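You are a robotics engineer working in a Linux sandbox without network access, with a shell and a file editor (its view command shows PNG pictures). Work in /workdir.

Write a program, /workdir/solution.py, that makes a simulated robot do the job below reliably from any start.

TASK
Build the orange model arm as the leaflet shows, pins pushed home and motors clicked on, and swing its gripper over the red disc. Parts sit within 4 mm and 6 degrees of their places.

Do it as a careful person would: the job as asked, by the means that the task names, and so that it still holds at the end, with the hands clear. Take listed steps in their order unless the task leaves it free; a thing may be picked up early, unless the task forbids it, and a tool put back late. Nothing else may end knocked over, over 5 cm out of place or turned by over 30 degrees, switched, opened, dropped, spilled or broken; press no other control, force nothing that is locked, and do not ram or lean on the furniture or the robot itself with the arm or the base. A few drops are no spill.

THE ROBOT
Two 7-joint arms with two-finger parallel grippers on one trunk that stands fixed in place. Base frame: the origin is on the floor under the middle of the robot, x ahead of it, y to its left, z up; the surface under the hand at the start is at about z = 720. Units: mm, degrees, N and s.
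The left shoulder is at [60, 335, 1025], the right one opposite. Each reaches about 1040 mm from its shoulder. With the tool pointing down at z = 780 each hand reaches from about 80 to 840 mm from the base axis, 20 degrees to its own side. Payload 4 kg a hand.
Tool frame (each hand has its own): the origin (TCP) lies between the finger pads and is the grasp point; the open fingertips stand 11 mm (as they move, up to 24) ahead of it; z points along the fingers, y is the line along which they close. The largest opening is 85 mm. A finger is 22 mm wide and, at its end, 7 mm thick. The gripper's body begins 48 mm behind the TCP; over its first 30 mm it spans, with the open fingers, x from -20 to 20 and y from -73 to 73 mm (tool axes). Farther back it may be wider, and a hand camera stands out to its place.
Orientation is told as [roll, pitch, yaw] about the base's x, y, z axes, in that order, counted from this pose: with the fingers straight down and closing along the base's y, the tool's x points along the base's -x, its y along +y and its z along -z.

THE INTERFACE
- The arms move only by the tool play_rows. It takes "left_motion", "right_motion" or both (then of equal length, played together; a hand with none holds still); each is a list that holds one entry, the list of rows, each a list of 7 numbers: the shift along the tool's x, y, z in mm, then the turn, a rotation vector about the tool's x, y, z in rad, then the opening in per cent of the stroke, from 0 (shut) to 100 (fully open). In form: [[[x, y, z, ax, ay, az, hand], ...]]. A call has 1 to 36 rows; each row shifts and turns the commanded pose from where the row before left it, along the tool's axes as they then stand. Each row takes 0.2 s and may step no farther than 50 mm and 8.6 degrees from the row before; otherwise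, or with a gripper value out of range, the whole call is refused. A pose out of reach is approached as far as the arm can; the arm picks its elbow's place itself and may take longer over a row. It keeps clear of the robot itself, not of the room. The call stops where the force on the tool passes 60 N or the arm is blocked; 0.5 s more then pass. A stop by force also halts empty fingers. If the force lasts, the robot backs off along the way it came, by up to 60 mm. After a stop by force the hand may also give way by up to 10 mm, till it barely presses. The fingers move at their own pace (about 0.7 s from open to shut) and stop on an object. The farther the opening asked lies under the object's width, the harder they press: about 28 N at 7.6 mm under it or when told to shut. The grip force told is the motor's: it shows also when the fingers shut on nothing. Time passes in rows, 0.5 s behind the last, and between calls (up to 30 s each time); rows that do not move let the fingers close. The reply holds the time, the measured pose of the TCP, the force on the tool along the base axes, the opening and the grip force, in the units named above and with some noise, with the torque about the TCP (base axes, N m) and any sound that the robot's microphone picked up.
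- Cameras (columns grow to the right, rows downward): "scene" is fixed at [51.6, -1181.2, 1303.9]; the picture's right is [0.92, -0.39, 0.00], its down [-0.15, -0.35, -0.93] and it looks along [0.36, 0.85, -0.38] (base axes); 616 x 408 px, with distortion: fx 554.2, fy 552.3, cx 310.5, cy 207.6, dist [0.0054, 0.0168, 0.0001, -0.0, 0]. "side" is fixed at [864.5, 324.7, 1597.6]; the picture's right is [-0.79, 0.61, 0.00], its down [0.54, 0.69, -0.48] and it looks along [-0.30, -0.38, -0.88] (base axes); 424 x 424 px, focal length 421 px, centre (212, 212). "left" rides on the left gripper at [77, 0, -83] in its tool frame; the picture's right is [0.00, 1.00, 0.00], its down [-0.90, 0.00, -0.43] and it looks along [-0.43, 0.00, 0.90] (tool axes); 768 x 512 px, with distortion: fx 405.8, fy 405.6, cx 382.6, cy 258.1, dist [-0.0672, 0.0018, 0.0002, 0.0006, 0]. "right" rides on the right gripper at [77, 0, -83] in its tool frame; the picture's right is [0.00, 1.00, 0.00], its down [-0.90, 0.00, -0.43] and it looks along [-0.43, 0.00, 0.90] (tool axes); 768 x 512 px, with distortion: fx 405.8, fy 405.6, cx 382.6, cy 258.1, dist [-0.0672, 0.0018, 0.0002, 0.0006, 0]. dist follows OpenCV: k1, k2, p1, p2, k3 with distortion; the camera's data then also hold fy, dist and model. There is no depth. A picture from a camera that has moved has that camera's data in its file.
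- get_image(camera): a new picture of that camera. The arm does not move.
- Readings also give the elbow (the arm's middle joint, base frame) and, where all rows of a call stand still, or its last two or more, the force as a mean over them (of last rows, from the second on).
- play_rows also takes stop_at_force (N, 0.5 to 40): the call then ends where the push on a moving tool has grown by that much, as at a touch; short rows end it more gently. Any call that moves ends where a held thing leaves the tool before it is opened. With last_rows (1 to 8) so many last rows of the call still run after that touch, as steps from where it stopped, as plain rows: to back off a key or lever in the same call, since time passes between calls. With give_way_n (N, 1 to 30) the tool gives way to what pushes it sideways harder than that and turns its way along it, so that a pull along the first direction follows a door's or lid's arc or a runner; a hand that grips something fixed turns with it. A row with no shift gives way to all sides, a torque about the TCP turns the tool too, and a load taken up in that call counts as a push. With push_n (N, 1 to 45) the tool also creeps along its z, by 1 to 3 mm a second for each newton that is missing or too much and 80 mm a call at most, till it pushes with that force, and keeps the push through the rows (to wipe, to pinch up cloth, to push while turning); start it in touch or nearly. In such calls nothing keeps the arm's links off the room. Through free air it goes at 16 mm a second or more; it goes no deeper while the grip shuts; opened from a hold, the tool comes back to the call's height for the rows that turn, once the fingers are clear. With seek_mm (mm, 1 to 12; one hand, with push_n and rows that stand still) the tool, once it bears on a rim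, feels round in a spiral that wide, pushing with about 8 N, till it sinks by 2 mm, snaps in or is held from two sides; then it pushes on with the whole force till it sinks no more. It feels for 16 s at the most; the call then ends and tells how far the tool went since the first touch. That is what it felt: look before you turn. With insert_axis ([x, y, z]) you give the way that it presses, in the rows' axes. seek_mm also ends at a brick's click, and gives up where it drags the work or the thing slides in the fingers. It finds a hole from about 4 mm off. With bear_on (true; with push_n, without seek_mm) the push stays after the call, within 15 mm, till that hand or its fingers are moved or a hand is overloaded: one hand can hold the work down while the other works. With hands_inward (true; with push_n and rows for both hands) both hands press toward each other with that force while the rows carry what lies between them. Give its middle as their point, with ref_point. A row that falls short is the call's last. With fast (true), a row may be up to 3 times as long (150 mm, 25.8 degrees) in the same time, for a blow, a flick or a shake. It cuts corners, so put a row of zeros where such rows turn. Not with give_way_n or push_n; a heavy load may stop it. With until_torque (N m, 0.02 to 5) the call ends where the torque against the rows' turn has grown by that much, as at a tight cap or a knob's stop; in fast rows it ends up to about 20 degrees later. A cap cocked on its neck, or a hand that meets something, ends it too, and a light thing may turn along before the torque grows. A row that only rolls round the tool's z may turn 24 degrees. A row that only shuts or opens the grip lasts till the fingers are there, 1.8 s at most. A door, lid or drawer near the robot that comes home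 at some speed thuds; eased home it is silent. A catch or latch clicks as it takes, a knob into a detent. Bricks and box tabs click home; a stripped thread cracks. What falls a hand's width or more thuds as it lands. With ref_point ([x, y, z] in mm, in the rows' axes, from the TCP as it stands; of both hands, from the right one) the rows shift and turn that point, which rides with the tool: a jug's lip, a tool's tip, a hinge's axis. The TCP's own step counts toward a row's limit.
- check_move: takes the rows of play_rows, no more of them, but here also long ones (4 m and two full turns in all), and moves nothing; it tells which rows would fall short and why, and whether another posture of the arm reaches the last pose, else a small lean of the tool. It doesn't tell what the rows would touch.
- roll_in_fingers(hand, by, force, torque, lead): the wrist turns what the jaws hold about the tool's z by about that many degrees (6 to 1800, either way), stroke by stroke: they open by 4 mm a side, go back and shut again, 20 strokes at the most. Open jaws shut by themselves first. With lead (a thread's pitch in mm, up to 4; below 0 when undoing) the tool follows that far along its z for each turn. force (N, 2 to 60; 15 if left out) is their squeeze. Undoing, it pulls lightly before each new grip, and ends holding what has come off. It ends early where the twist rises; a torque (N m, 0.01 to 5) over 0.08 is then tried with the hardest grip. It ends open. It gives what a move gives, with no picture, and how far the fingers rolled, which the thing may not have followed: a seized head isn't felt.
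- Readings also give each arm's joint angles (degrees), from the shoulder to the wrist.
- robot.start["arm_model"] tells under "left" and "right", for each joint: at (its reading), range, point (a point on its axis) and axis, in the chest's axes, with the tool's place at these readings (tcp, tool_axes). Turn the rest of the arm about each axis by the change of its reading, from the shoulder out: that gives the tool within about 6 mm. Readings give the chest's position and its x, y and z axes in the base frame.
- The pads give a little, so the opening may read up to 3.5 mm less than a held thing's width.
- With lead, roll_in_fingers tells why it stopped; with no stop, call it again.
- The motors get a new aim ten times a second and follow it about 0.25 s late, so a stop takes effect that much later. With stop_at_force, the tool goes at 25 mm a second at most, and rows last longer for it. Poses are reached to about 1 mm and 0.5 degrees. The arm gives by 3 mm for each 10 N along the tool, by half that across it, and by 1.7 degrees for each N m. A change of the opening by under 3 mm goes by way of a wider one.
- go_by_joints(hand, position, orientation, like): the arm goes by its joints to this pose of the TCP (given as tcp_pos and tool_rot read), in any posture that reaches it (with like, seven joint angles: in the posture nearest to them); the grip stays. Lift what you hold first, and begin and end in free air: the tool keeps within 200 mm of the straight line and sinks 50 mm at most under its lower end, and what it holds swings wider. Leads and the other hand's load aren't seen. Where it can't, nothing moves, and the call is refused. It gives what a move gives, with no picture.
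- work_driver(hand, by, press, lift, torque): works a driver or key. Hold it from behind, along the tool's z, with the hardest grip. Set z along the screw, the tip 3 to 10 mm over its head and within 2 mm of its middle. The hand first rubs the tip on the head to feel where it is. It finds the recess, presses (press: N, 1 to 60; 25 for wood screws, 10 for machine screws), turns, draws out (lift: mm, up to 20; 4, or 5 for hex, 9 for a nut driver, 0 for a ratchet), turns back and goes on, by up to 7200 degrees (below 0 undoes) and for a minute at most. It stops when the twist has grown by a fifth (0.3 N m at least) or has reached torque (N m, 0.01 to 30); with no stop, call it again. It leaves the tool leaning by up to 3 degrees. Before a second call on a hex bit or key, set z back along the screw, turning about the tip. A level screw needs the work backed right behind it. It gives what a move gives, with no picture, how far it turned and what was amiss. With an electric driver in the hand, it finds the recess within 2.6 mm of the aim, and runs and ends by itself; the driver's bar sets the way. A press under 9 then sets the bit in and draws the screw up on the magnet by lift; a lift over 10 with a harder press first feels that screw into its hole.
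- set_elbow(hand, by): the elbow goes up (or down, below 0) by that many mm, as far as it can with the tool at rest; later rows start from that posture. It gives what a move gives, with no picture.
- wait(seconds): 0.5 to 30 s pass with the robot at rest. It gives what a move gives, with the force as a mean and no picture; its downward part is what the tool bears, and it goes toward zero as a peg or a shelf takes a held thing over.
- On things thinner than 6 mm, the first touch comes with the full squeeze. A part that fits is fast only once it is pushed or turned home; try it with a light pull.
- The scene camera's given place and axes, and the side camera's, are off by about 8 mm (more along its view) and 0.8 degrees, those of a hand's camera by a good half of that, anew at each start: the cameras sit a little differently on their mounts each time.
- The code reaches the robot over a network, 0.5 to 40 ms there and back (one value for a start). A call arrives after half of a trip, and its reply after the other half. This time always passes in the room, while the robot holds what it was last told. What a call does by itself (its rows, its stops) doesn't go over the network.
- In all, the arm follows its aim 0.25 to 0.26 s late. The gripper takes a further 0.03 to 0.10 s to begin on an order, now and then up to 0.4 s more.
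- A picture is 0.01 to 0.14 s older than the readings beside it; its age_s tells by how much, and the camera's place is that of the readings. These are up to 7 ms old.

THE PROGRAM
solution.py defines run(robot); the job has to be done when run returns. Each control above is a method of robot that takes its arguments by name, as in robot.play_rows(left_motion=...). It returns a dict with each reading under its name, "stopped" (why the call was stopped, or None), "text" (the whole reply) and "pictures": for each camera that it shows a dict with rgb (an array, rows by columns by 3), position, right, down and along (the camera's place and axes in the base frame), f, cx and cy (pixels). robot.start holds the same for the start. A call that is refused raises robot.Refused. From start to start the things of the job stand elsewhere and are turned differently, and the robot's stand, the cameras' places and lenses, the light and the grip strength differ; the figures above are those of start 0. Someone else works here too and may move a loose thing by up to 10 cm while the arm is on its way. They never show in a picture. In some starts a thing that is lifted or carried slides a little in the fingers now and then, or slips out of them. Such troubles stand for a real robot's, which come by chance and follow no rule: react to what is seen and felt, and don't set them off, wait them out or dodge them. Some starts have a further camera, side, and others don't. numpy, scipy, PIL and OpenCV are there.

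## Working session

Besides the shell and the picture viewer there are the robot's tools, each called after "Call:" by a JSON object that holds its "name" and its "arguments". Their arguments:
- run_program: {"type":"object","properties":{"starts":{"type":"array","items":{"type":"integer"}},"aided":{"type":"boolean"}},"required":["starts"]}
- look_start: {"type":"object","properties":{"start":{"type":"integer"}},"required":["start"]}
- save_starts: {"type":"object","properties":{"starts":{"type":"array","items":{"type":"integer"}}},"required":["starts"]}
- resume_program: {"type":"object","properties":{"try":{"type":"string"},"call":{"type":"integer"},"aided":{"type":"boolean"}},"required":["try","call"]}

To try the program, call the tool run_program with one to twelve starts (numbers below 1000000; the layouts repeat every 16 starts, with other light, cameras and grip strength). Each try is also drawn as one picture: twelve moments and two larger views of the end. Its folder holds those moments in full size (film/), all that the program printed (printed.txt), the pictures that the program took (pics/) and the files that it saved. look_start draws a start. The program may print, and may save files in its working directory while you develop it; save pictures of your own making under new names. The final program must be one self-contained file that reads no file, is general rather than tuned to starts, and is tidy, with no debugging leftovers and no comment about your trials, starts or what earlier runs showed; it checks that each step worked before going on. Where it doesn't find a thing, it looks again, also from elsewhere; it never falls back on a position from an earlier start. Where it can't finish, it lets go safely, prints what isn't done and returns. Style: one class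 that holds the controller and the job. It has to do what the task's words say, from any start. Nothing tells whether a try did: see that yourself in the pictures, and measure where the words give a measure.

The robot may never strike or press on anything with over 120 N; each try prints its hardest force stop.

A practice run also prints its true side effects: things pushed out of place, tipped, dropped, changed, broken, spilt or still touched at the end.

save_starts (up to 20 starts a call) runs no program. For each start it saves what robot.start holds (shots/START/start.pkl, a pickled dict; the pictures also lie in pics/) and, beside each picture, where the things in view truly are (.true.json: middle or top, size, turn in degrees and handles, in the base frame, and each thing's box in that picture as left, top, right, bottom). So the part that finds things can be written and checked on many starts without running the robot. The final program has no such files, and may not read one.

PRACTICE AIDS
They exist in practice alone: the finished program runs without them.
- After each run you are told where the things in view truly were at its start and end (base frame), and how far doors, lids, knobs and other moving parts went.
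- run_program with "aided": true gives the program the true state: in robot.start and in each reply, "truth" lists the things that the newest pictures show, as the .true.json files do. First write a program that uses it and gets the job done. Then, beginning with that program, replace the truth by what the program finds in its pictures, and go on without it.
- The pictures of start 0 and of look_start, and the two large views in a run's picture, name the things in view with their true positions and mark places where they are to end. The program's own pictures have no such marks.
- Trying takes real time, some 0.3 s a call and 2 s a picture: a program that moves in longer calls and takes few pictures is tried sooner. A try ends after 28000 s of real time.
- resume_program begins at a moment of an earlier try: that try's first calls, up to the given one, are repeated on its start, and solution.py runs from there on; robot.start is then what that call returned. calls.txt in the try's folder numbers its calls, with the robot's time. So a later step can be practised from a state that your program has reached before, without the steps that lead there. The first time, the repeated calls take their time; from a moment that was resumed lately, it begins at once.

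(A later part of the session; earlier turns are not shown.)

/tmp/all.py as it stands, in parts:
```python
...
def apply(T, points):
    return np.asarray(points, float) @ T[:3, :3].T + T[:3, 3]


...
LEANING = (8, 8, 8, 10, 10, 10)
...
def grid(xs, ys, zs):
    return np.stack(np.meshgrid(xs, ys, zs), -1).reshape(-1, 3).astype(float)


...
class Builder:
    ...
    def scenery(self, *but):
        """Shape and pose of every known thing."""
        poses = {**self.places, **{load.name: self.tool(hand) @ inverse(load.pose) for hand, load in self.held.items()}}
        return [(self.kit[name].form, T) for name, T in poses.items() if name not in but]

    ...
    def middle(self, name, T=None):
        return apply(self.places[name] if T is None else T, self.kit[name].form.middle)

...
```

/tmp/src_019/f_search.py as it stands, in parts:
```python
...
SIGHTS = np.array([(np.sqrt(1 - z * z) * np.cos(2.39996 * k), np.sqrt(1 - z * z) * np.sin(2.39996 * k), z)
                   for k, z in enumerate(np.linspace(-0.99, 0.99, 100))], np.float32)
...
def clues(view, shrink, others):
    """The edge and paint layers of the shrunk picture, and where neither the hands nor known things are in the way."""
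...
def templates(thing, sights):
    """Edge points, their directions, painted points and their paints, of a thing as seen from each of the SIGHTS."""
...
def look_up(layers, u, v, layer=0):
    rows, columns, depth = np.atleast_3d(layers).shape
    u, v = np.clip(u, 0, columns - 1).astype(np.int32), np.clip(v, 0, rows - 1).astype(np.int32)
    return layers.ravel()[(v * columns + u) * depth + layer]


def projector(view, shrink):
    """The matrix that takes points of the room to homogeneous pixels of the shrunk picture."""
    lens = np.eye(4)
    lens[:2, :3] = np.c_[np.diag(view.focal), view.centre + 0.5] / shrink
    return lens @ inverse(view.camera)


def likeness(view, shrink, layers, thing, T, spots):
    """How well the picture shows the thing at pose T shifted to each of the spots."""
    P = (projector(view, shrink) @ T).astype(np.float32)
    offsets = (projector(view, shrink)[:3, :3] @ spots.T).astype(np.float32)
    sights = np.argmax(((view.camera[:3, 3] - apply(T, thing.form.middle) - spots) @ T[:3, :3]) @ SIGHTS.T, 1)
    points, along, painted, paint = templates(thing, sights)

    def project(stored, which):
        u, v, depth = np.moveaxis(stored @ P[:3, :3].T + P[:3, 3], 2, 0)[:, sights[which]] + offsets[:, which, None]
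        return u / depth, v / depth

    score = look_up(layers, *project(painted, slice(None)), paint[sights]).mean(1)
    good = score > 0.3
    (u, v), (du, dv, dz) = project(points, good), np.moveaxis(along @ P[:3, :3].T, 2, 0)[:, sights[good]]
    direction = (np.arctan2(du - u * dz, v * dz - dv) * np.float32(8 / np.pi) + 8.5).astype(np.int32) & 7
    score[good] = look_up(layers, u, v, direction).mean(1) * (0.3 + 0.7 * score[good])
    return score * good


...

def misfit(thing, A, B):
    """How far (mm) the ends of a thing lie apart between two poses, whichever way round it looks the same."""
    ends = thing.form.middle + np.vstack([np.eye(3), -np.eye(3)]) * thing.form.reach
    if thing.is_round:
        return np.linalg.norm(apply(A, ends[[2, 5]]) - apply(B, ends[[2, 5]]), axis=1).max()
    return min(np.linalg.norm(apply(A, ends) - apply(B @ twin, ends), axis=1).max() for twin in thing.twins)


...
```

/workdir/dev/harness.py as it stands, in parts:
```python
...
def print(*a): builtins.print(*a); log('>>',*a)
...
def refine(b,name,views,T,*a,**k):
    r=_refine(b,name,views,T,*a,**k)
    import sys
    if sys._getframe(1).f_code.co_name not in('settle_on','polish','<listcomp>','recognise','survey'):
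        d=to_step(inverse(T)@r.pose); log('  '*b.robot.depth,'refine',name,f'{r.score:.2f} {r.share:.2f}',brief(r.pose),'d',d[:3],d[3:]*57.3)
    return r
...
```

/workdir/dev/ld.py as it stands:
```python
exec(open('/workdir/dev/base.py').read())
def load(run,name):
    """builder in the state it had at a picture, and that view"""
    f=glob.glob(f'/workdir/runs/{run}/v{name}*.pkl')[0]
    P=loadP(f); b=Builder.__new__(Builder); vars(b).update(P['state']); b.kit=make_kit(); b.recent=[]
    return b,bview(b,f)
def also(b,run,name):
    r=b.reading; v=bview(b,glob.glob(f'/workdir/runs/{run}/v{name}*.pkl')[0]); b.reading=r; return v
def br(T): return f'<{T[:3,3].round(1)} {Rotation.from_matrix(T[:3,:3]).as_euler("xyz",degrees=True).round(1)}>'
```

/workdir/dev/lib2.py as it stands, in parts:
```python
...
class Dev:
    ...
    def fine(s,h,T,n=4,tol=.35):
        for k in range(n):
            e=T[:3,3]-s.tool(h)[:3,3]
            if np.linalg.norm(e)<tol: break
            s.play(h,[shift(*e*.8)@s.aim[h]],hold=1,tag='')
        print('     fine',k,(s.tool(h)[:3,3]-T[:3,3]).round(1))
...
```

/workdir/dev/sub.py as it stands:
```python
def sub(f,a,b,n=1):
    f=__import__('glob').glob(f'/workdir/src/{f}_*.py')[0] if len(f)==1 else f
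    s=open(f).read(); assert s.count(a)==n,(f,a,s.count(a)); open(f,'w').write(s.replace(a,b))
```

```bash
cd /workdir; cat > /tmp/e1.py <<'E'
exec(open('dev/sub.py').read())
s=open('src/f_search.py').read()
a=s.index('def likeness('); b=s.index('def misfit(')
new='''def likeness(view, shrink, layers, thing, poses):
    """How well the picture shows the thing at each of the poses."""
    P = projector(view, shrink)[:3].astype(np.float32) @ poses
    eyes = np.einsum("nji,nj->ni", poses[:, :3, :3], view.camera[:3, 3].astype(np.float32) - poses[:, :3, 3])
    sights = np.argmax((eyes - thing.form.middle.astype(np.float32)) @ SIGHTS.T, 1)
    points, along, painted, paint = templates(thing, sights)

    def project(stored, which, weight=1):
        return np.moveaxis(P[which, :, :3] @ stored[sights[which]].swapaxes(1, 2) + weight * P[which, :, 3:], 1, 0)

    u, v, depth = project(painted, slice(None))
    score = look_up(layers, u / depth, v / depth, paint[sights]).mean(1)
    good = score > 0.3
    (u, v, depth), (du, dv, dz) = project(points, good), project(along, good, 0)
    u, v = u / depth, v / depth
    direction = (np.arctan2(du - u * dz, v * dz - dv) * np.float32(8 / np.pi) + 8.5).astype(np.int32) & 7
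    score[good] = look_up(layers, u, v, direction).mean(1) * (0.3 + 0.7 * score[good])
    return score * good


def prospects(views, thing, middles, shrink, others):
    """The spots, the most promising first, where a thing's middle may be, and a function that scores poses at them."""
    stacks, weights, promise = [], [], 0
    for view in views:
        layers, free = clues(view, shrink, list(others))
        P = projector(view, shrink).astype(np.float32)
        u, v, depth = P[:3, :3] @ middles.T.astype(np.float32) + P[:3, 3:]
        depth = np.maximum(depth, 50)
        u, v = u / depth, v / depth
        size = int(thing.form.radius * view.focal[0] / np.median(depth).clip(150, 400) / shrink) | 1
        shown, paint, edges = (cv2.blur(layer * free, (k * size, k * size), borderType=cv2.BORDER_CONSTANT) for layer, k in (
            (1, 2), (layers[..., 8 + thing.paint], 1), (np.maximum.reduce(cv2.split(layers)[:8]), 2)))
        shown = np.pad(shown[1:-1, 1:-1], 1)
        weights.append(look_up(shown, u, v) ** 2 * (300 / np.maximum(depth, 300)) ** 2)
        likely = np.sqrt(np.abs(paint * edges))
        promise += weights[-1] * look_up(likely / (cv2.blur(likely, (5 * size, 5 * size)) + 0.1), u, v)
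        stacks.append(layers)
    weights = np.array(weights)
    order = np.argsort(-promise / (weights.sum(0) + 0.05))
    weights *= weights >= np.maximum(np.sort(weights, 0)[-3:][0], 0.03)

    def score(poses, spots):
        total, poses = np.zeros(len(poses)), poses.astype(np.float32)
        for view, layers, weight in zip(views, stacks, weights[:, spots]):
            for some in np.array_split(np.nonzero(weight)[0], len(poses) // 4000 + 1):
                total[some] += weight[some] * likeness(view, shrink, layers, thing, poses[some])
        return total / (weights[:, spots].sum(0) + 0.05)

    return order, score


def distinct(thing, poses, scores, count, spacing):
    """The few best poses that differ from each other by the spacing."""
    best = []
    for k in np.argsort(-scores)[:150]:
        if scores[k] > 0.1 and len(best) < count and all(misfit(thing, poses[k], other) > spacing for other in best):
            best.append(poses[k])
    return best


def match(views, thing, turns, spots, shrink, others=(), effort=1):
    """Tries a thing in each of the turns, shifted to the most promising of the spots. Gives the likeliest poses."""
    order, score = prospects(views, thing, spots + apply(turns[0], thing.form.middle), shrink, others)
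    order = order[:effort * min(30000 // len(turns), 6000)]
    poses, order = np.repeat(turns, len(order), 0), np.tile(order, len(turns))
    poses[:, :3, 3] += spots[order]
    return distinct(thing, poses, score(poses, order), 2 + 2 * effort, 6 * shrink)


def match_tumbled(views, thing, spots, others):
    """The likeliest poses in any attitude: random ones about the spots, which climb from coarse pictures to fine."""
    def scattered(turns, middles):
        poses = np.tile(np.eye(4), (len(middles), 1, 1))
        poses[:, :3, :3], poses[:, :3, 3] = turns.as_matrix(), middles - turns.apply(thing.form.middle)
        return poses

    random, radius = np.random.default_rng(len(spots)), thing.form.radius
    coarse = 8 if radius > 100 else 4 if radius > 35 else 2
    order, score = prospects(views, thing, spots, coarse, others)
    homes = order[(1500 * random.random(300000) ** 2).astype(int)]
    turns, middles = Rotation.from_quat(random.normal(size=(len(homes), 4))), spots[homes]
    scores = score(scattered(turns, middles), homes)
    for count, shrink, stride in ((4000, coarse, 0.14), (2000, coarse, 0.08), (1000, coarse // 2, 0.06),
                                  (400, coarse // 2, 0.03), (200, 2, 0.02)):
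        score, kept = prospects(views, thing, spots, max(shrink, 2), others)[1], np.repeat(np.argsort(-scores)[:count], 40)
        steps = random.normal(0, stride, (len(kept), 6)) * (np.arange(len(kept)) % 40 > 0)[:, None]
        turns = turns[kept] * Rotation.from_rotvec(steps[:, 3:] * np.clip(0.7 * radius / np.roll(thing.form.reach, 1), 1, 1))
        middles, homes = middles[kept] + 0.5 * radius * steps[:, :3], homes[kept]
        scores = score(scattered(turns, middles), homes)
        best = scores.reshape(-1, 40).argmax(1) + 40 * np.arange(count)
        turns, middles, homes, scores = turns[best], middles[best], homes[best], scores[best]
    return distinct(thing, scattered(turns, middles), scores, 8, radius / 5)


'''
open('src/f_search.py','w').write(s[:a]+new+s[b:])
E
python3 /tmp/e1.py; ls runs/021_start26/v29[9]* runs/021_start26/v3*.pkl | tr '\n' ' '; ls dev; cat > dev/t43.py <<'E'
exec(open('dev/ld.py').read())
run='021_start26'
b,v=load(run,'299'); names=[os.path.basename(f)[1:4] for f in sorted(glob.glob(f'runs/{run}/v3*.pkl'))]
V=[v]+[also(b,run,n) for n in names]
name='forearm'; thing=b.kit[name]
for k in range(2,min(len(V),8)):
    t=time.time(); views=V[max(0,k-3):k]
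    near=np.array([640.,-112,720]); r=thing.form.radius
    spots=near+grid(np.arange(-250,251,r/10),np.arange(-250,251,r/10),np.arange(10,120,r/10))
    C=match_tumbled(views,thing,spots,b.scenery(name)); t1=time.time()-t
    R=[b.refine(name,views,T,LEANING,(12,10,8,6,4,2.5,2,2)) for T in C]
    print([x.name for x in views],f'{t1:.1f}s {time.time()-t:.1f}',[(round(f.score,2)) for f in R]); f=max(R,key=lambda f:f.score); print('   ',b.middle(name,f.pose),br(f.pose),round(f.share,2))
E
python3 dev/t43.py
```

```text
runs/021_start26/v299r.pkl runs/021_start26/v302r.pkl runs/021_start26/v306r.pkl runs/021_start26/v309r.pkl runs/021_start26/v315l.pkl runs/021_start26/v318l.pkl runs/021_start26/v321l.pkl runs/021_start26/v327r.pkl runs/021_start26/v330r.pkl runs/021_start26/v333r.pkl runs/021_start26/v336r.pkl runs/021_start26/v342l.pkl runs/021_start26/v346l.pkl runs/021_start26/v352r.pkl runs/021_start26/v355r.pkl base.py
cal.pkl
cam.py
dims.json
dry.py
fitlib.py
found0.pkl
harness.py
items.pkl
items2.pkl
last.sh
ld.py
lg.py
lib0.py
lib1.py
lib2.py
mk.sh
models.py
mont.py
mosaic.py
pins.py
poses.pkl
seeks.py
show.py
slides.py
sub.py
t1.py
t10.py
t11.py
t12.py
t13.py
t14.py
t15.py
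t16.py
t17.py
t18.py
t19.py
t2.py
t20.py
t21.py
t22.py
t3.py
t4.py
t40.py
t41.py
t42.py
t5.py
t6.py
t7.py
t8.py
t9.py
x1.py
x2.py
x3.py
x4.py
x5.py
['v299r', 'v302r'] 9.0s 10.9 [np.float64(0.81), np.float64(0.34), np.float64(0.27), np.float64(0.21), np.float64(0.21), np.float64(0.14), np.float64(0.35), np.float64(0.35)]
    [ 576.76 -130.54  790.59] <[ 634.2 -135.3  770.3] [-179.8  -40.7  175.1]> 1.06
['v299r', 'v302r', 'v306r'] 10.8s 13.5 [np.float64(0.82), np.float64(0.45), np.float64(0.38), np.float64(0.5), np.float64(0.28), np.float64(0.28), np.float64(0.26), np.float64(0.32)]
    [ 576.52 -130.29  790.8 ] <[ 633.9 -135.4  770.5] [179.5 -40.7 175.1]> 1.46
['v302r', 'v306r', 'v309r'] 7.1s 9.3 [np.float64(0.17), np.float64(0.31), np.float64(0.25), np.float64(0.31), np.float64(0.39), np.float64(0.36), np.float64(0.15), np.float64(0.3)]
    [483.96   9.34 716.53] <[449.3  48.1 684.5] [-121.   -44.9  -69.7]> 1.14
['v306r', 'v309r', 'v315l'] 8.2s 10.4 [np.float64(0.14), np.float64(0.19), np.float64(0.14), np.float64(0.18), np.float64(0.19), np.float64(0.25), np.float64(0.25), np.float64(0.2)]
    [ 551.49 -115.4   812.09] <[ 495.7 -119.5  836.6] [-95.5  23.3 -19.1]> 1.46
['v309r', 'v315l', 'v318l'] 7.4s 9.6 [np.float64(0.19), np.float64(0.31), np.float64(0.81), np.float64(0.18), np.float64(0.08), np.float64(0.21), np.float64(0.19), np.float64(0.4)]
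    [ 576.37 -130.19  790.78] <[ 633.8 -134.8  770.5] [-179.8  -40.8  175.4]> 1.33
['v315l', 'v318l', 'v321l'] 6.1s 8.3 [np.float64(0.39), np.float64(0.15), np.float64(0.28), np.float64(0.27), np.float64(0.16), np.float64(0.16), np.float64(0.18), np.float64(0.18)]
    [ 635.14 -132.24  773.27] <[ 658.  -120.8  828.8] [ 138.5   53.1 -118.2]> 0.89
```

```bash
cd /workdir && ls && wc -l src/*.py && cat dev/mk.sh && cat src/f_search.py
```

```text
dev
pics
runs
shots
solution.py
src
start0
v
   250 src/a_geometry.py
    67 src/b_arm.py
   138 src/c_vision.py
   118 src/d_parts.py
   117 src/e_kit.py
   233 src/f_search.py
   285 src/g_builder.py
   232 src/h_seeing.py
   160 src/i_planning.py
   370 src/j_handling.py
    84 src/k_job.py
  2054 total
#!/bin/bash
cd /workdir; cat src/[a-k]_*.py dev/harness.py "$@" > solution.py; python3 -m py_compile solution.py; rm -rf __pycache__


# ---------------------------------------------------------------- finding things in pictures

SIGHTS = np.array([(np.sqrt(1 - z * z) * np.cos(2.39996 * k), np.sqrt(1 - z * z) * np.sin(2.39996 * k), z)
                   for k, z in enumerate(np.linspace(-0.99, 0.99, 100))], np.float32)
UNSEEN = np.array(8 * [0.2] + 5 * [0.4], np.float32)


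def ramp(value, low, high):
    return np.clip((value - low) / (high - low), 0, 1)


def paint_layers(image, usual):
    """How well each pixel fits each paint. Glare washes colours out, so pale pixels count a little for them."""
    hue, rich, bright = cv2.split(cv2.cvtColor(image / usual, cv2.COLOR_RGB2HSV))
    dull = ramp(rich * np.minimum(bright, 1), 0.3, 0.18)
    washed = 0.25 * ramp(rich, 0.25, 0.12) * ramp(bright, 1.0, 1.2)
    coloured = [np.maximum(washed, ramp(abs((hue - middle + 180) % 360 - 180), width + 8, width)
                           * ramp(rich, least, least + 0.12) * ramp(bright, 0.15, 0.3))
                for middle, width, least in ((26, 14, 0.22), (352, 12, 0.14), (218, 18, 0.1))]
    return np.dstack(coloured + [dull * ramp(bright, 0.85, 0.6), dull * ramp(bright, 0.3, 0.5)])


def edge_layers(image):
    """How well each pixel lies near an edge in each of eight directions."""
    gx, gy = (cv2.Sobel(image, -1, *order, scale=1 / 8) for order in ((1, 0), (0, 1)))
    xx, yy, xy = (cv2.transform(product, np.full((1, 3), 1 / 3)) for product in (gx * gx, gy * gy, gx * gy))
    strength, doubled = ramp(np.sqrt(xx + yy), 2.0, 8.0), np.arctan2(2 * xy, xx - yy)
    layers = [cv2.GaussianBlur(cv2.dilate(strength * ramp(np.cos(doubled - k * np.pi / 4), 0.5, 0.9), np.ones((2, 2))),
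                               (0, 0), 0.9) for k in range(8)]
    return np.dstack([layers[k] - 0.4 * layers[k - 4] for k in range(8)])


def clues(view, shrink, others):
    """The edge and paint layers of the shrunk picture, and where neither the hands nor known things are in the way."""
    if shrink not in view.levels:
        image = cv2.resize(view.image, None, fx=1 / shrink, fy=1 / shrink, interpolation=cv2.INTER_AREA)
        view.levels[shrink] = np.dstack([edge_layers(image), paint_layers(image, view.light)]).astype(np.float16)
    layers = view.levels[shrink].astype(np.float32)
    free = np.pad(np.ones(np.subtract(layers.shape[:2], 2), np.uint8), 1)
    for form, T, *_ in view.screens + others:
        C = inverse(view.camera) @ T
        for s in form.solids:
            points = apply(C, s.points)
            if points[:, 2].max() > 20:
                rim = cv2.convexHull((pixels(view, points[points[:, 2] > 20]) / shrink).astype(np.int32))
                cv2.polylines(free, [rim], True, 0, 2)
                if s.paint != "navy":
                    cv2.fillConvexPoly(free, rim, 0)
    layers[free == 0] = UNSEEN
    return layers, free.astype(np.float32)


def templates(thing, sights):
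    """Edge points, their directions, painted points and their paints, of a thing as seen from each of the SIGHTS."""
    for sight in set(sights.tolist()) - thing.drawn:
        eye = thing.form.middle + 350 * SIGHTS[sight]
        line = outline(thing.form, eye, thing.form.radius / 15)
        share = np.cumsum(line.weight * (1 + line.rim))
        edge = np.searchsorted(share, (np.arange(40) + 0.5) / 40 * share[-1])
        some = np.arange(0, len(thing.cloud), len(thing.cloud) // 100)
        shown = some[~hidden(thing.form, thing.cloud[some], eye)]
        shown = shown[np.linspace(0, len(shown) - 1, 12).astype(int)]
        for store, value in zip(thing.templates, (line.points[edge], line.along[edge], thing.cloud[shown],
                                                  8 + thing.paints[shown])):
            store[sight] = value
        thing.drawn.add(sight)
    return thing.templates


def look_up(layers, u, v, layer=0):
    rows, columns, depth = np.atleast_3d(layers).shape
    u, v = np.clip(u, 0, columns - 1).astype(np.int32), np.clip(v, 0, rows - 1).astype(np.int32)
    return layers.ravel()[(v * columns + u) * depth + layer]


def projector(view, shrink):
    """The matrix that takes points of the room to homogeneous pixels of the shrunk picture."""
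    lens = np.eye(4)
    lens[:2, :3] = np.c_[np.diag(view.focal), view.centre + 0.5] / shrink
    return lens @ inverse(view.camera)


def likeness(view, shrink, layers, thing, poses):
    """How well the picture shows the thing at each of the poses."""
    P = projector(view, shrink)[:3].astype(np.float32) @ poses
    eyes = np.einsum("nji,nj->ni", poses[:, :3, :3], view.camera[:3, 3].astype(np.float32) - poses[:, :3, 3])
    sights = np.argmax((eyes - thing.form.middle.astype(np.float32)) @ SIGHTS.T, 1)
    points, along, painted, paint = templates(thing, sights)

    def project(stored, which, weight=1):
        return np.moveaxis(P[which, :, :3] @ stored[sights[which]].swapaxes(1, 2) + weight * P[which, :, 3:], 1, 0)

    u, v, depth = project(painted, slice(None))
    score = look_up(layers, u / depth, v / depth, paint[sights]).mean(1)
    good = score > 0.3
    (u, v, depth), (du, dv, dz) = project(points, good), project(along, good, 0)
    u, v = u / depth, v / depth
    direction = (np.arctan2(du - u * dz, v * dz - dv) * np.float32(8 / np.pi) + 8.5).astype(np.int32) & 7
    score[good] = look_up(layers, u, v, direction).mean(1) * (0.3 + 0.7 * score[good])
    return score * good


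def prospects(views, thing, middles, shrink, others):
    """The spots, the most promising first, where a thing's middle may be, and a function that scores poses at them."""
    stacks, weights, promise = [], [], 0
    for view in views:
        layers, free = clues(view, shrink, list(others))
        P = projector(view, shrink).astype(np.float32)
        u, v, depth = P[:3, :3] @ middles.T.astype(np.float32) + P[:3, 3:]
        depth = np.maximum(depth, 50)
        u, v = u / depth, v / depth
        size = int(thing.form.radius * view.focal[0] / np.median(depth).clip(150, 400) / shrink) | 1
        shown, paint, edges = (cv2.blur(layer * free, (k * size, k * size), borderType=cv2.BORDER_CONSTANT) for layer, k in (
            (1, 2), (layers[..., 8 + thing.paint], 1), (np.maximum.reduce(cv2.split(layers)[:8]), 2)))
        shown = np.pad(shown[1:-1, 1:-1], 1)
        weights.append(look_up(shown, u, v) ** 2 * (300 / np.maximum(depth, 300)) ** 2)
        likely = np.sqrt(np.abs(paint * edges))
        promise += weights[-1] * look_up(likely / (cv2.blur(likely, (5 * size, 5 * size)) + 0.1), u, v)
        stacks.append(layers)
    weights = np.array(weights)
    order = np.argsort(-promise / (weights.sum(0) + 0.05))
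    weights *= weights >= np.maximum(np.sort(weights, 0)[-3:][0], 0.03)

    def score(poses, spots):
        total, poses = np.zeros(len(poses)), poses.astype(np.float32)
        for view, layers, weight in zip(views, stacks, weights[:, spots]):
            for some in np.array_split(np.nonzero(weight)[0], len(poses) // 4000 + 1):
                total[some] += weight[some] * likeness(view, shrink, layers, thing, poses[some])
        return total / (weights[:, spots].sum(0) + 0.05)

    return order, score


def distinct(thing, poses, scores, count, spacing):
    """The few best poses that differ from each other by the spacing."""
    best = []
    for k in np.argsort(-scores)[:150]:
        if scores[k] > 0.1 and len(best) < count and all(misfit(thing, poses[k], other) > spacing for other in best):
            best.append(poses[k])
    return best


def match(views, thing, turns, spots, shrink, others=(), effort=1):
    """Tries a thing in each of the turns, shifted to the most promising of the spots. Gives the likeliest poses."""
    order, score = prospects(views, thing, spots + apply(turns[0], thing.form.middle), shrink, others)
    order = order[:effort * min(30000 // len(turns), 6000)]
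    poses, order = np.repeat(turns, len(order), 0), np.tile(order, len(turns))
    poses[:, :3, 3] += spots[order]
    return distinct(thing, poses, score(poses, order), 2 + 2 * effort, 6 * shrink)


def match_tumbled(views, thing, spots, others):
    """The likeliest poses in any attitude: random ones about the spots, which climb from coarse pictures to fine."""
    def scattered(turns, middles):
        poses = np.tile(np.eye(4), (len(middles), 1, 1))
        poses[:, :3, :3], poses[:, :3, 3] = turns.as_matrix(), middles - turns.apply(thing.form.middle)
        return poses

    random, radius = np.random.default_rng(len(spots)), thing.form.radius
    coarse = 8 if radius > 100 else 4 if radius > 35 else 2
    order, score = prospects(views, thing, spots, coarse, others)
    homes = order[(1500 * random.random(300000) ** 2).astype(int)]
    turns, middles = Rotation.from_quat(random.normal(size=(len(homes), 4))), spots[homes]
    scores = score(scattered(turns, middles), homes)
    for count, shrink, stride in ((4000, coarse, 0.14), (2000, coarse, 0.08), (1000, coarse // 2, 0.06),
                                  (400, coarse // 2, 0.03), (200, 2, 0.02)):
        score, kept = prospects(views, thing, spots, max(shrink, 2), others)[1], np.repeat(np.argsort(-scores)[:count], 40)
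        steps = random.normal(0, stride, (len(kept), 6)) * (np.arange(len(kept)) % 40 > 0)[:, None]
        turns = turns[kept] * Rotation.from_rotvec(steps[:, 3:] * np.clip(0.7 * radius / np.roll(thing.form.reach, 1), 1, 1))
        middles, homes = middles[kept] + 0.5 * radius * steps[:, :3], homes[kept]
        scores = score(scattered(turns, middles), homes)
        best = scores.reshape(-1, 40).argmax(1) + 40 * np.arange(count)
        turns, middles, homes, scores = turns[best], middles[best], homes[best], scores[best]
    return distinct(thing, scattered(turns, middles), scores, 8, radius / 5)


def misfit(thing, A, B):
    """How far (mm) the ends of a thing lie apart between two poses, whichever way round it looks the same."""
    ends = thing.form.middle + np.vstack([np.eye(3), -np.eye(3)]) * thing.form.reach
    if thing.is_round:
        return np.linalg.norm(apply(A, ends[[2, 5]]) - apply(B, ends[[2, 5]]), axis=1).max()
    return min(np.linalg.norm(apply(A, ends) - apply(B @ twin, ends), axis=1).max() for twin in thing.twins)


def rate(views, thing, T, others=()):
    """From 0 to 1, how well the views bear out a thing at pose T, and how much of it they show."""
    scores, shares = [], []
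    for view in views:
        line = trace(view, thing.form, T, others)
        if len(line.uv) < 8:
            continue
        offset, strength = find_edges(view, line, 2.5)
        at, along = line.uv + offset[:, None] * line.normal, line.normal[:, ::-1] * (0.5, -0.5)
        askew = np.sqrt(np.mean((sample(view.image, at + along) - sample(view.image, at - along)) ** 2, 1))
        hits = ramp(strength, 1.5, 5) * ramp(abs(offset) / line.zoom, 1.8, 0.8) * ramp(askew / (strength + 1), 0.7, 0.35)
        some = np.arange(0, len(thing.cloud), len(thing.cloud) // 200)
        some = some[~hidden(thing.form, thing.cloud[some], inverse(line.C)[:3, 3])]
        uv = pixels(view, apply(line.C, thing.cloud[some]))
        shown = inside(view, uv) & ~covered(view, apply(T, thing.cloud[some]), others)
        if shown.any():
            paints = paint_layers(sample(view.image, uv[shown][None]), view.light)[0]
            colour = paints[np.arange(len(paints)), thing.paints[some[shown]]].mean()
            scores.append(np.average(hits, weights=line.weight * (1 + line.rim)) * min(1, 0.25 + colour))
            shares.append(shown.mean())
    shares = np.array(shares) ** 2
    return (np.dot(scores, shares) / (shares.sum() + 0.04), np.sqrt(shares.sum())) if scores else (0.0, 0.0)


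def calibrate(views, things, mounts, reach, seen=None):
    """One step of fitting the cameras' mounts and the poses of things that lie on the table, all together.

    things: shape and pose of each. seen: where each view shows the first thing, while the views still disagree.
    Gives the mounts, the poses, and how much higher the table lies.
    """
    hands, blocks, offsets, weights = list(mounts), [], [], []
    for (v, view), (k, (form, T)) in itertools.product(enumerate(views), enumerate(things)):
        P = seen[v] if seen else T
        line = trace(view, form, P, things[:k] + things[k + 1:])
        if len(line.uv) > 8:
            row = edge_equations(view, line, reach)
            by_pose = row.by_shape @ np.kron(np.eye(2), T[:3, :3].T)
            blocks.append(np.hstack([row.by_camera * (hand == view.hand) for hand in hands] + [by_pose[:, 2:3]]
                                    + [by_pose[:, [0, 1, 5]] * (each == k) for each in range(len(things))]))
            offsets.append(row.offset + row.by_shape @ to_step(inverse(T) @ P))
            weights.append(row.weight / np.sqrt(1 + len(line.uv) / 60))
    information = np.diag(1 / np.array(2 * [5, 5, 5, 0.01, 0.01, 0.01] + [10] + len(things) * [20, 20, 0.2]) ** 2)
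    change = robust_step(np.vstack(blocks), np.concatenate(offsets), np.concatenate(weights), information,
                         np.zeros(len(information)), 10 if seen else reach / 2.5)
    poses = [pose(T[:3, 3] + (x, y, change[12]), turn(Z, np.degrees(yaw))[:3, :3] @ T[:3, :3])
             for (_, T), (x, y, yaw) in zip(things, change[13:].reshape(-1, 3))]
    return {hand: mounts[hand] @ from_step(change[6 * k:]) for k, hand in enumerate(hands)}, poses, change[12]
```

```bash
cd /workdir && cat src/h_seeing.py
```

```text
    # ------------------------------------------------------------ seeing

    def view_of(self, hand, picture):
        view, other = make_view(picture), OTHER[hand]
        view.hand, view.tool, view.camera = hand, self.tool(hand), self.tool(hand) @ self.mounts[hand]
        view.screens = [(shape(hand_shape(round(self.width(hand))).solids[:8]), view.tool, 0.5),
                        (hand_shape(round(self.width(other))), self.tool(other), 1.5)]
        return view

    def look(self, hand):
        """A new picture. The last few are kept until the model is touched again."""
        self.recent = self.recent[-5:] + [self.view_of(hand, self.robot.get_image(camera=hand)["pictures"][hand])]
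        return self.recent[-1]

    def look_at(self, target, distance, unlike=(), hands=tuple(SIDE), slants=(10, 30), ways=range(0, 360, 30), name=None,
                along=None):
        """A picture of a spot, from a free place that differs from the views given: a list of one view, or of none.

        name: the thing at the spot. along: a line that the camera should look along.
        """
        eyes = [turn(Z, way) @ turn(Y, slant) @ shift(z=distance) for slant in slants for way in ways]
        poses = np.array([pose(target) @ eye @ turn(X, 180) @ roll @ inverse(CAMERA) for eye in eyes for roll in ROUND[::2]])
        hands = [hand for hand in hands if hand not in self.held]
        spots, form = target + grid(*[(-12, 12)] * 2, (0, 15)), hand_shape(round(OPEN))
        clouds = self.obstacles() + [placed(body, T) for hand in self.held for body, T in self.bodies(hand, self.tool(hand))]
        screens = [(hand_shape(round(self.width(hand))), self.tool(hand), 1.5) for hand in self.held]
        costs, sights = [np.zeros(0)], unit((poses @ CAMERA)[:, :3, 3] - target)
        for hand in hands:
            cost = self.strain(hand, poses) + np.array([np.dot(apart(self.aim[hand], T), (1 / 400, 1 / 120)) for T in poses])
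            if along is not None:
                cost += 8 * (1 - abs(sights @ along))
            for view in unlike:
                cost += 4 * ramp(angle(sights, view.camera[:3, 3] - target), 45, 10)
                cost += 3 * (view.hand == hand) * ramp(np.array([apart(view.tool, T)[1] for T in poses]), 90, 20)
            costs.append(cost)
        costs = np.concatenate(costs)

        def judge(k):
            hand, T = hands[k // len(poses)], poses[k % len(poses)]
            eye = SimpleNamespace(screens=screens, camera=T @ CAMERA)
            if min(least_gap(form, T, clouds, 26), self.height(form, T)) > 25:
                return SimpleNamespace(k=k, hand=hand, pose=T,
                                       cost=costs[k] + 8 * covered(eye, spots, self.scenery(name, "plate")).mean())

        for _ in range(3):
            best = cheapest(costs, judge)
            if best is None:
                break
            if (OTHER[best.hand] in self.held or self.park(OTHER[best.hand])) and self.travel(best.hand, best.pose):
                self.set_fingers(best.hand, OPEN)
                return [self.look(best.hand)]
            costs[best.k] = np.inf
        return []

    def middle(self, name, T=None):
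        return apply(self.places[name] if T is None else T, self.kit[name].form.middle)

    def refine(self, name, views, T, spread, reaches=(6, 4, 2.5, 2, 2), axes=None):
        """Fits a thing to the views from pose T; the spread is along the room's axes, or those given."""
        thing, others = self.kit[name], self.scenery(name)
        frame = inverse(T) @ (pose(self.middle(name, T)) if axes is None else axes)
        views = best_views(views, apply(T, thing.cloud[::len(thing.cloud) // 20]))
        T = fit(views, thing.form, T, spread, others, reaches, frame)
        score, share = rate(views, thing, T, others)
        return SimpleNamespace(pose=T, score=score, share=share)

    def overlaps(self, name, T):
        """Whether a thing at T would lie deep in the table or in another known thing."""
        cloud = apply(T, self.kit[name].cloud[::5])
        return cloud[:, 2].min() < self.table - 3 or any(gap(form, P, cloud, 0) < -3.5 for form, P in self.scenery(name))

    def settle_on(self, name, views, T):
        """The best fit near T: lying flat, or else leaning on something."""
        best = self.refine(name, views, T, RESTING, (8, 5, 3, 2, 2))
        if 0.15 < best.score < 0.8 and name not in FIXTURES:
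            if least_gap(self.kit[name].form, best.pose, self.obstacles(name), 6) < 6:
                leaning = self.refine(name, views, best.pose, LEANING, (12, 10, 8, 6, 4, 2.5, 2, 2))
                if leaning.score > best.score + 0.05:
                    return leaning
        return best

    def search(self, name, views, rests, effort=1):
        """Looks for a thing in the views, lying on the table or the plate in one of the rests."""
        thing = self.kit[name]
        shrink = 4 if thing.form.radius > 100 else 2
        pitch = 2.0 * shrink
        spots = grid(np.arange(340, 1050 if name == "leaflet" else 980, pitch), np.arange(-750, 700, pitch), [self.table])
        if "plate" in self.places and name != "plate":
            x, y, _ = apply(inverse(self.places["plate"]), spots).T
            spots[:, 2] += 10 * ((abs(x - 70) < 125) & (abs(y) < 60))
            spots = spots[(x > BENCH[0, 0] - 60) & (x < BENCH[1, 0]) & (y > BENCH[0, 1])]
        best = SimpleNamespace(pose=None, score=0.0, share=0.0)
        for rest in rests if views else ():
            rest = shift(*-apply(rest, thing.form.middle)[:2]) @ rest
            radius = np.linalg.norm(apply(rest, thing.form.points)[:, :2], axis=1).max()
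            repeats = sum(angle(twin[:3, :3] @ rest[2, :3], rest[2, :3]) < 1 for twin in thing.twins)
            yaws = np.arange(0, 360 / repeats, min(15, np.degrees(1.5 * pitch / radius)))
            if name in FIXTURES:
                yaws = yaws[abs((yaws - heading(X if name == "leaflet" else -Y) + 180) % 360 - 180) < 25]
            for T in match(views, thing, [turn(Z, yaw) @ rest for yaw in yaws], spots, shrink, self.scenery(name), effort):
                found = self.settle_on(name, views, T)
                if found.score > best.score and found.share > 0.45 and not self.overlaps(name, found.pose):
                    best = found
                if best.score > (0.75 if len(rests) == 1 else 0.82):
                    return best
        return self.polish(name, views, best) if best.score > 0.3 else best

    def polish(self, name, views, found):
        """Starts a fit anew from a little to each side, in case it has caught on a neighbouring edge."""
        along = unit(found.pose[:3, np.argmax(self.kit[name].form.reach * (abs(found.pose[2, :3]) < 0.7))] * (1, 1, 0))
        nudged = [self.refine(name, views, shift(*(5 * sign * way)) @ found.pose, RESTING, (4, 3, 2, 2))
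                  for way in (along, np.cross(Z, along)) for sign in (1, -1)]
        return max([found] + nudged, key=lambda each: each.score)

    def recognise(self, name, views, effort=1):
        """The best pose of a part in the views: lying as usual, in the rack if it is a pin, or in any other way."""
        rests, options = self.kit[name].rests, []
        for slot in RACK if "pin" in name else ():
            found = self.refine(name, views, self.places["stand"] @ slot, (3, 3, 1, 4, 4, 4))
            if found.score > FOUND and not any(
                    other != name and self.kit[other] is self.kit[name] and misfit(self.kit[name], T, found.pose) < 10
                    for other, T in self.places.items()):
                return found
        options.append(self.search(name, views, rests[:1], effort))
        if options[0].score < 0.68 and effort > 1:
            options.append(self.search(name, views, rests[1:], effort))
        return max(options, key=lambda found: found.score)

    def find(self, name):
        """Looks for a missing part from ever new places: around where it was last, then all over the bench."""
        near, views = np.r_[self.middle(name, self.missing[name])[:2], self.table], []
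        tour = sorted(apply(self.places["plate"], grid((-230, 70, 370), (-110, 130), [0])),
                      key=lambda spot: np.linalg.norm(spot - near))
        for target in [near, near] + 2 * tour:
            self.unknown_height = 60.0
            views = views[-4:] + self.look_at(target, 380, views[-4:])
            if STEP[name].parent in ("plate", *self.built) and self.seen_at_seat(STEP[name]):
                break
            found = self.recognise(name, views[-2:], 2)
            if found.score > 0.35:
                views += self.look_at(self.middle(name, found.pose), 270, views[-2:], slants=(15, 35))
                found = max(self.settle_on(name, views[-3:], found.pose), self.recognise(name, views[-3:], 2),
                            key=lambda each: each.score)
            if found.score > FOUND and found.share > 0.9:
                self.places[name] = found.pose
                break
        else:
            raise Stuck(f"the {name} was not found")
        self.unknown_height = 0.0
        del self.missing[name]
        self.check_around(views[-3:], name)

    def lose(self, name):
        """Notes that a part is not where it was thought to be, and so is nothing that stood on it."""
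        for each in [each.name for each in STEPS if each.parent == name and each.name in self.built]:
            self.lose(each)
        self.missing[name] = self.places.pop(name)
        self.built = [each for each in self.built if each != name]
        self.unfastened.discard(name)

    def check_around(self, views, but):
        """Follows the loose parts that the views show well, and notes those that are gone."""
        for name in [name for name in self.places if name not in (but, *FIXTURES, *self.built)]:
            score, share = rate(views, self.kit[name], self.places[name], self.scenery(name))
            if share > 0.8 and score < 0.3:
                found = self.refine(name, views, self.places[name], RESTING, (10, 6, 4, 2.5, 2))
                if found.score > FOUND:
                    self.places[name] = found.pose
                elif found.score < 0.3:
                    self.lose(name)

    def gauge(self, views, names, reaches, seen=None):
        """Fits the mounts of both cameras, the table's height and the named things to the views."""
        for reach in reaches:
            things = [(self.kit[name].form, self.places[name]) for name in names]
            self.mounts, poses, rise = calibrate(views, things, self.mounts, reach, seen)
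            self.places.update(zip(names, poses))
            self.table, seen = self.table + rise, None
            for view in views:
                view.camera = view.tool @ self.mounts[view.hand]

    def find_fixture(self, name, views, target, distance, **aspect):
        """Finds the plate, the stand or the leaflet in the last views, taking more of them if need be."""
        for count in range(6):
            found = [self.search(name, [view], self.kit[name].rests, 2) for view in views[-1 if count else 0:]]
            if any(each.score > 0.4 for each in found):
                self.places[name] = max(found, key=lambda each: each.score).pose
                return views
            views = views + self.look_at(target + 150 * Y * (0, 1, -1)[count % 3], distance, views, **aspect)
        raise Stuck(f"the {name} was not found")

    def tour(self):
        """Finds the plate and the leaflet, then takes pictures of the plate from all sides and of the whole bench."""
        views = [self.view_of(hand, self.robot.start["pictures"][hand]) for hand in SIDE]
        views = self.find_fixture("plate", views, np.array([620, 0, self.table]), 480)
        centre, gauges = self.middle("plate"), []
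        views += self.find_fixture("leaflet", [], np.array([880, centre[1], self.table + 100]), 540,
                                   hands=["right"], slants=(45, 55), ways=(165, 180, 195))
        self.unknown_height = 120.0
        for hand, x in (("right", 760), ("right", 450), ("right", None), ("left", None), ("left", 450), ("left", 760)):
            if x:
                views += self.look_at(np.array([x, centre[1] + 300 * SIDE[hand], self.table]), 400, [], [hand], (10, 25, 40))
            else:
                for _ in range(3):
                    gauges += self.look_at(centre, 320, gauges, [hand], (15, 30))
        return views, gauges

    def survey(self, views, gauges):
        """Gauges both hand cameras on the plate, finds every part, and gauges the cameras again on them all."""
        seen = [self.refine("plate", [view], self.places["plate"], (15, 15, 15, 1.5, 1.5, 3),
                            (24, 16, 10, 6, 4, 2.5, 2)).pose for view in gauges]
        self.gauge(gauges, ["plate"], (2, 4, 3, 2), seen)
        views = views + gauges
        for view in views:
            view.camera = view.tool @ self.mounts[view.hand]
        self.places["leaflet"] = self.refine("leaflet", views, self.places["leaflet"], RESTING, (14, 9, 6, 4, 2.5)).pose
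        self.places["leaflet"][2, 3] = self.table
        stand = self.refine("stand", views, self.places["plate"] @ shift(-220, -15), RESTING)
        if stand.score > 0.35:
            self.places["stand"] = stand.pose
        else:
            self.find_fixture("stand", views, stand.pose[:3, 3], 330)
        self.gauge(views, ["plate", "stand"], (4, 2.5))
        for effort, least in ((1, 0.62), (3, FOUND)):
            for name in [name for name in self.kit if name not in self.places]:
                found = self.recognise(name, views, effort)
                if found.score > least:
                    self.places[name] = found.pose
            self.gauge(views, [name for name in self.places if name != "leaflet"], (2.5, 2))
        self.missing = {name: pose(self.middle("plate")) for name in self.kit if name not in self.places}
        self.unknown_height = 0.0
```

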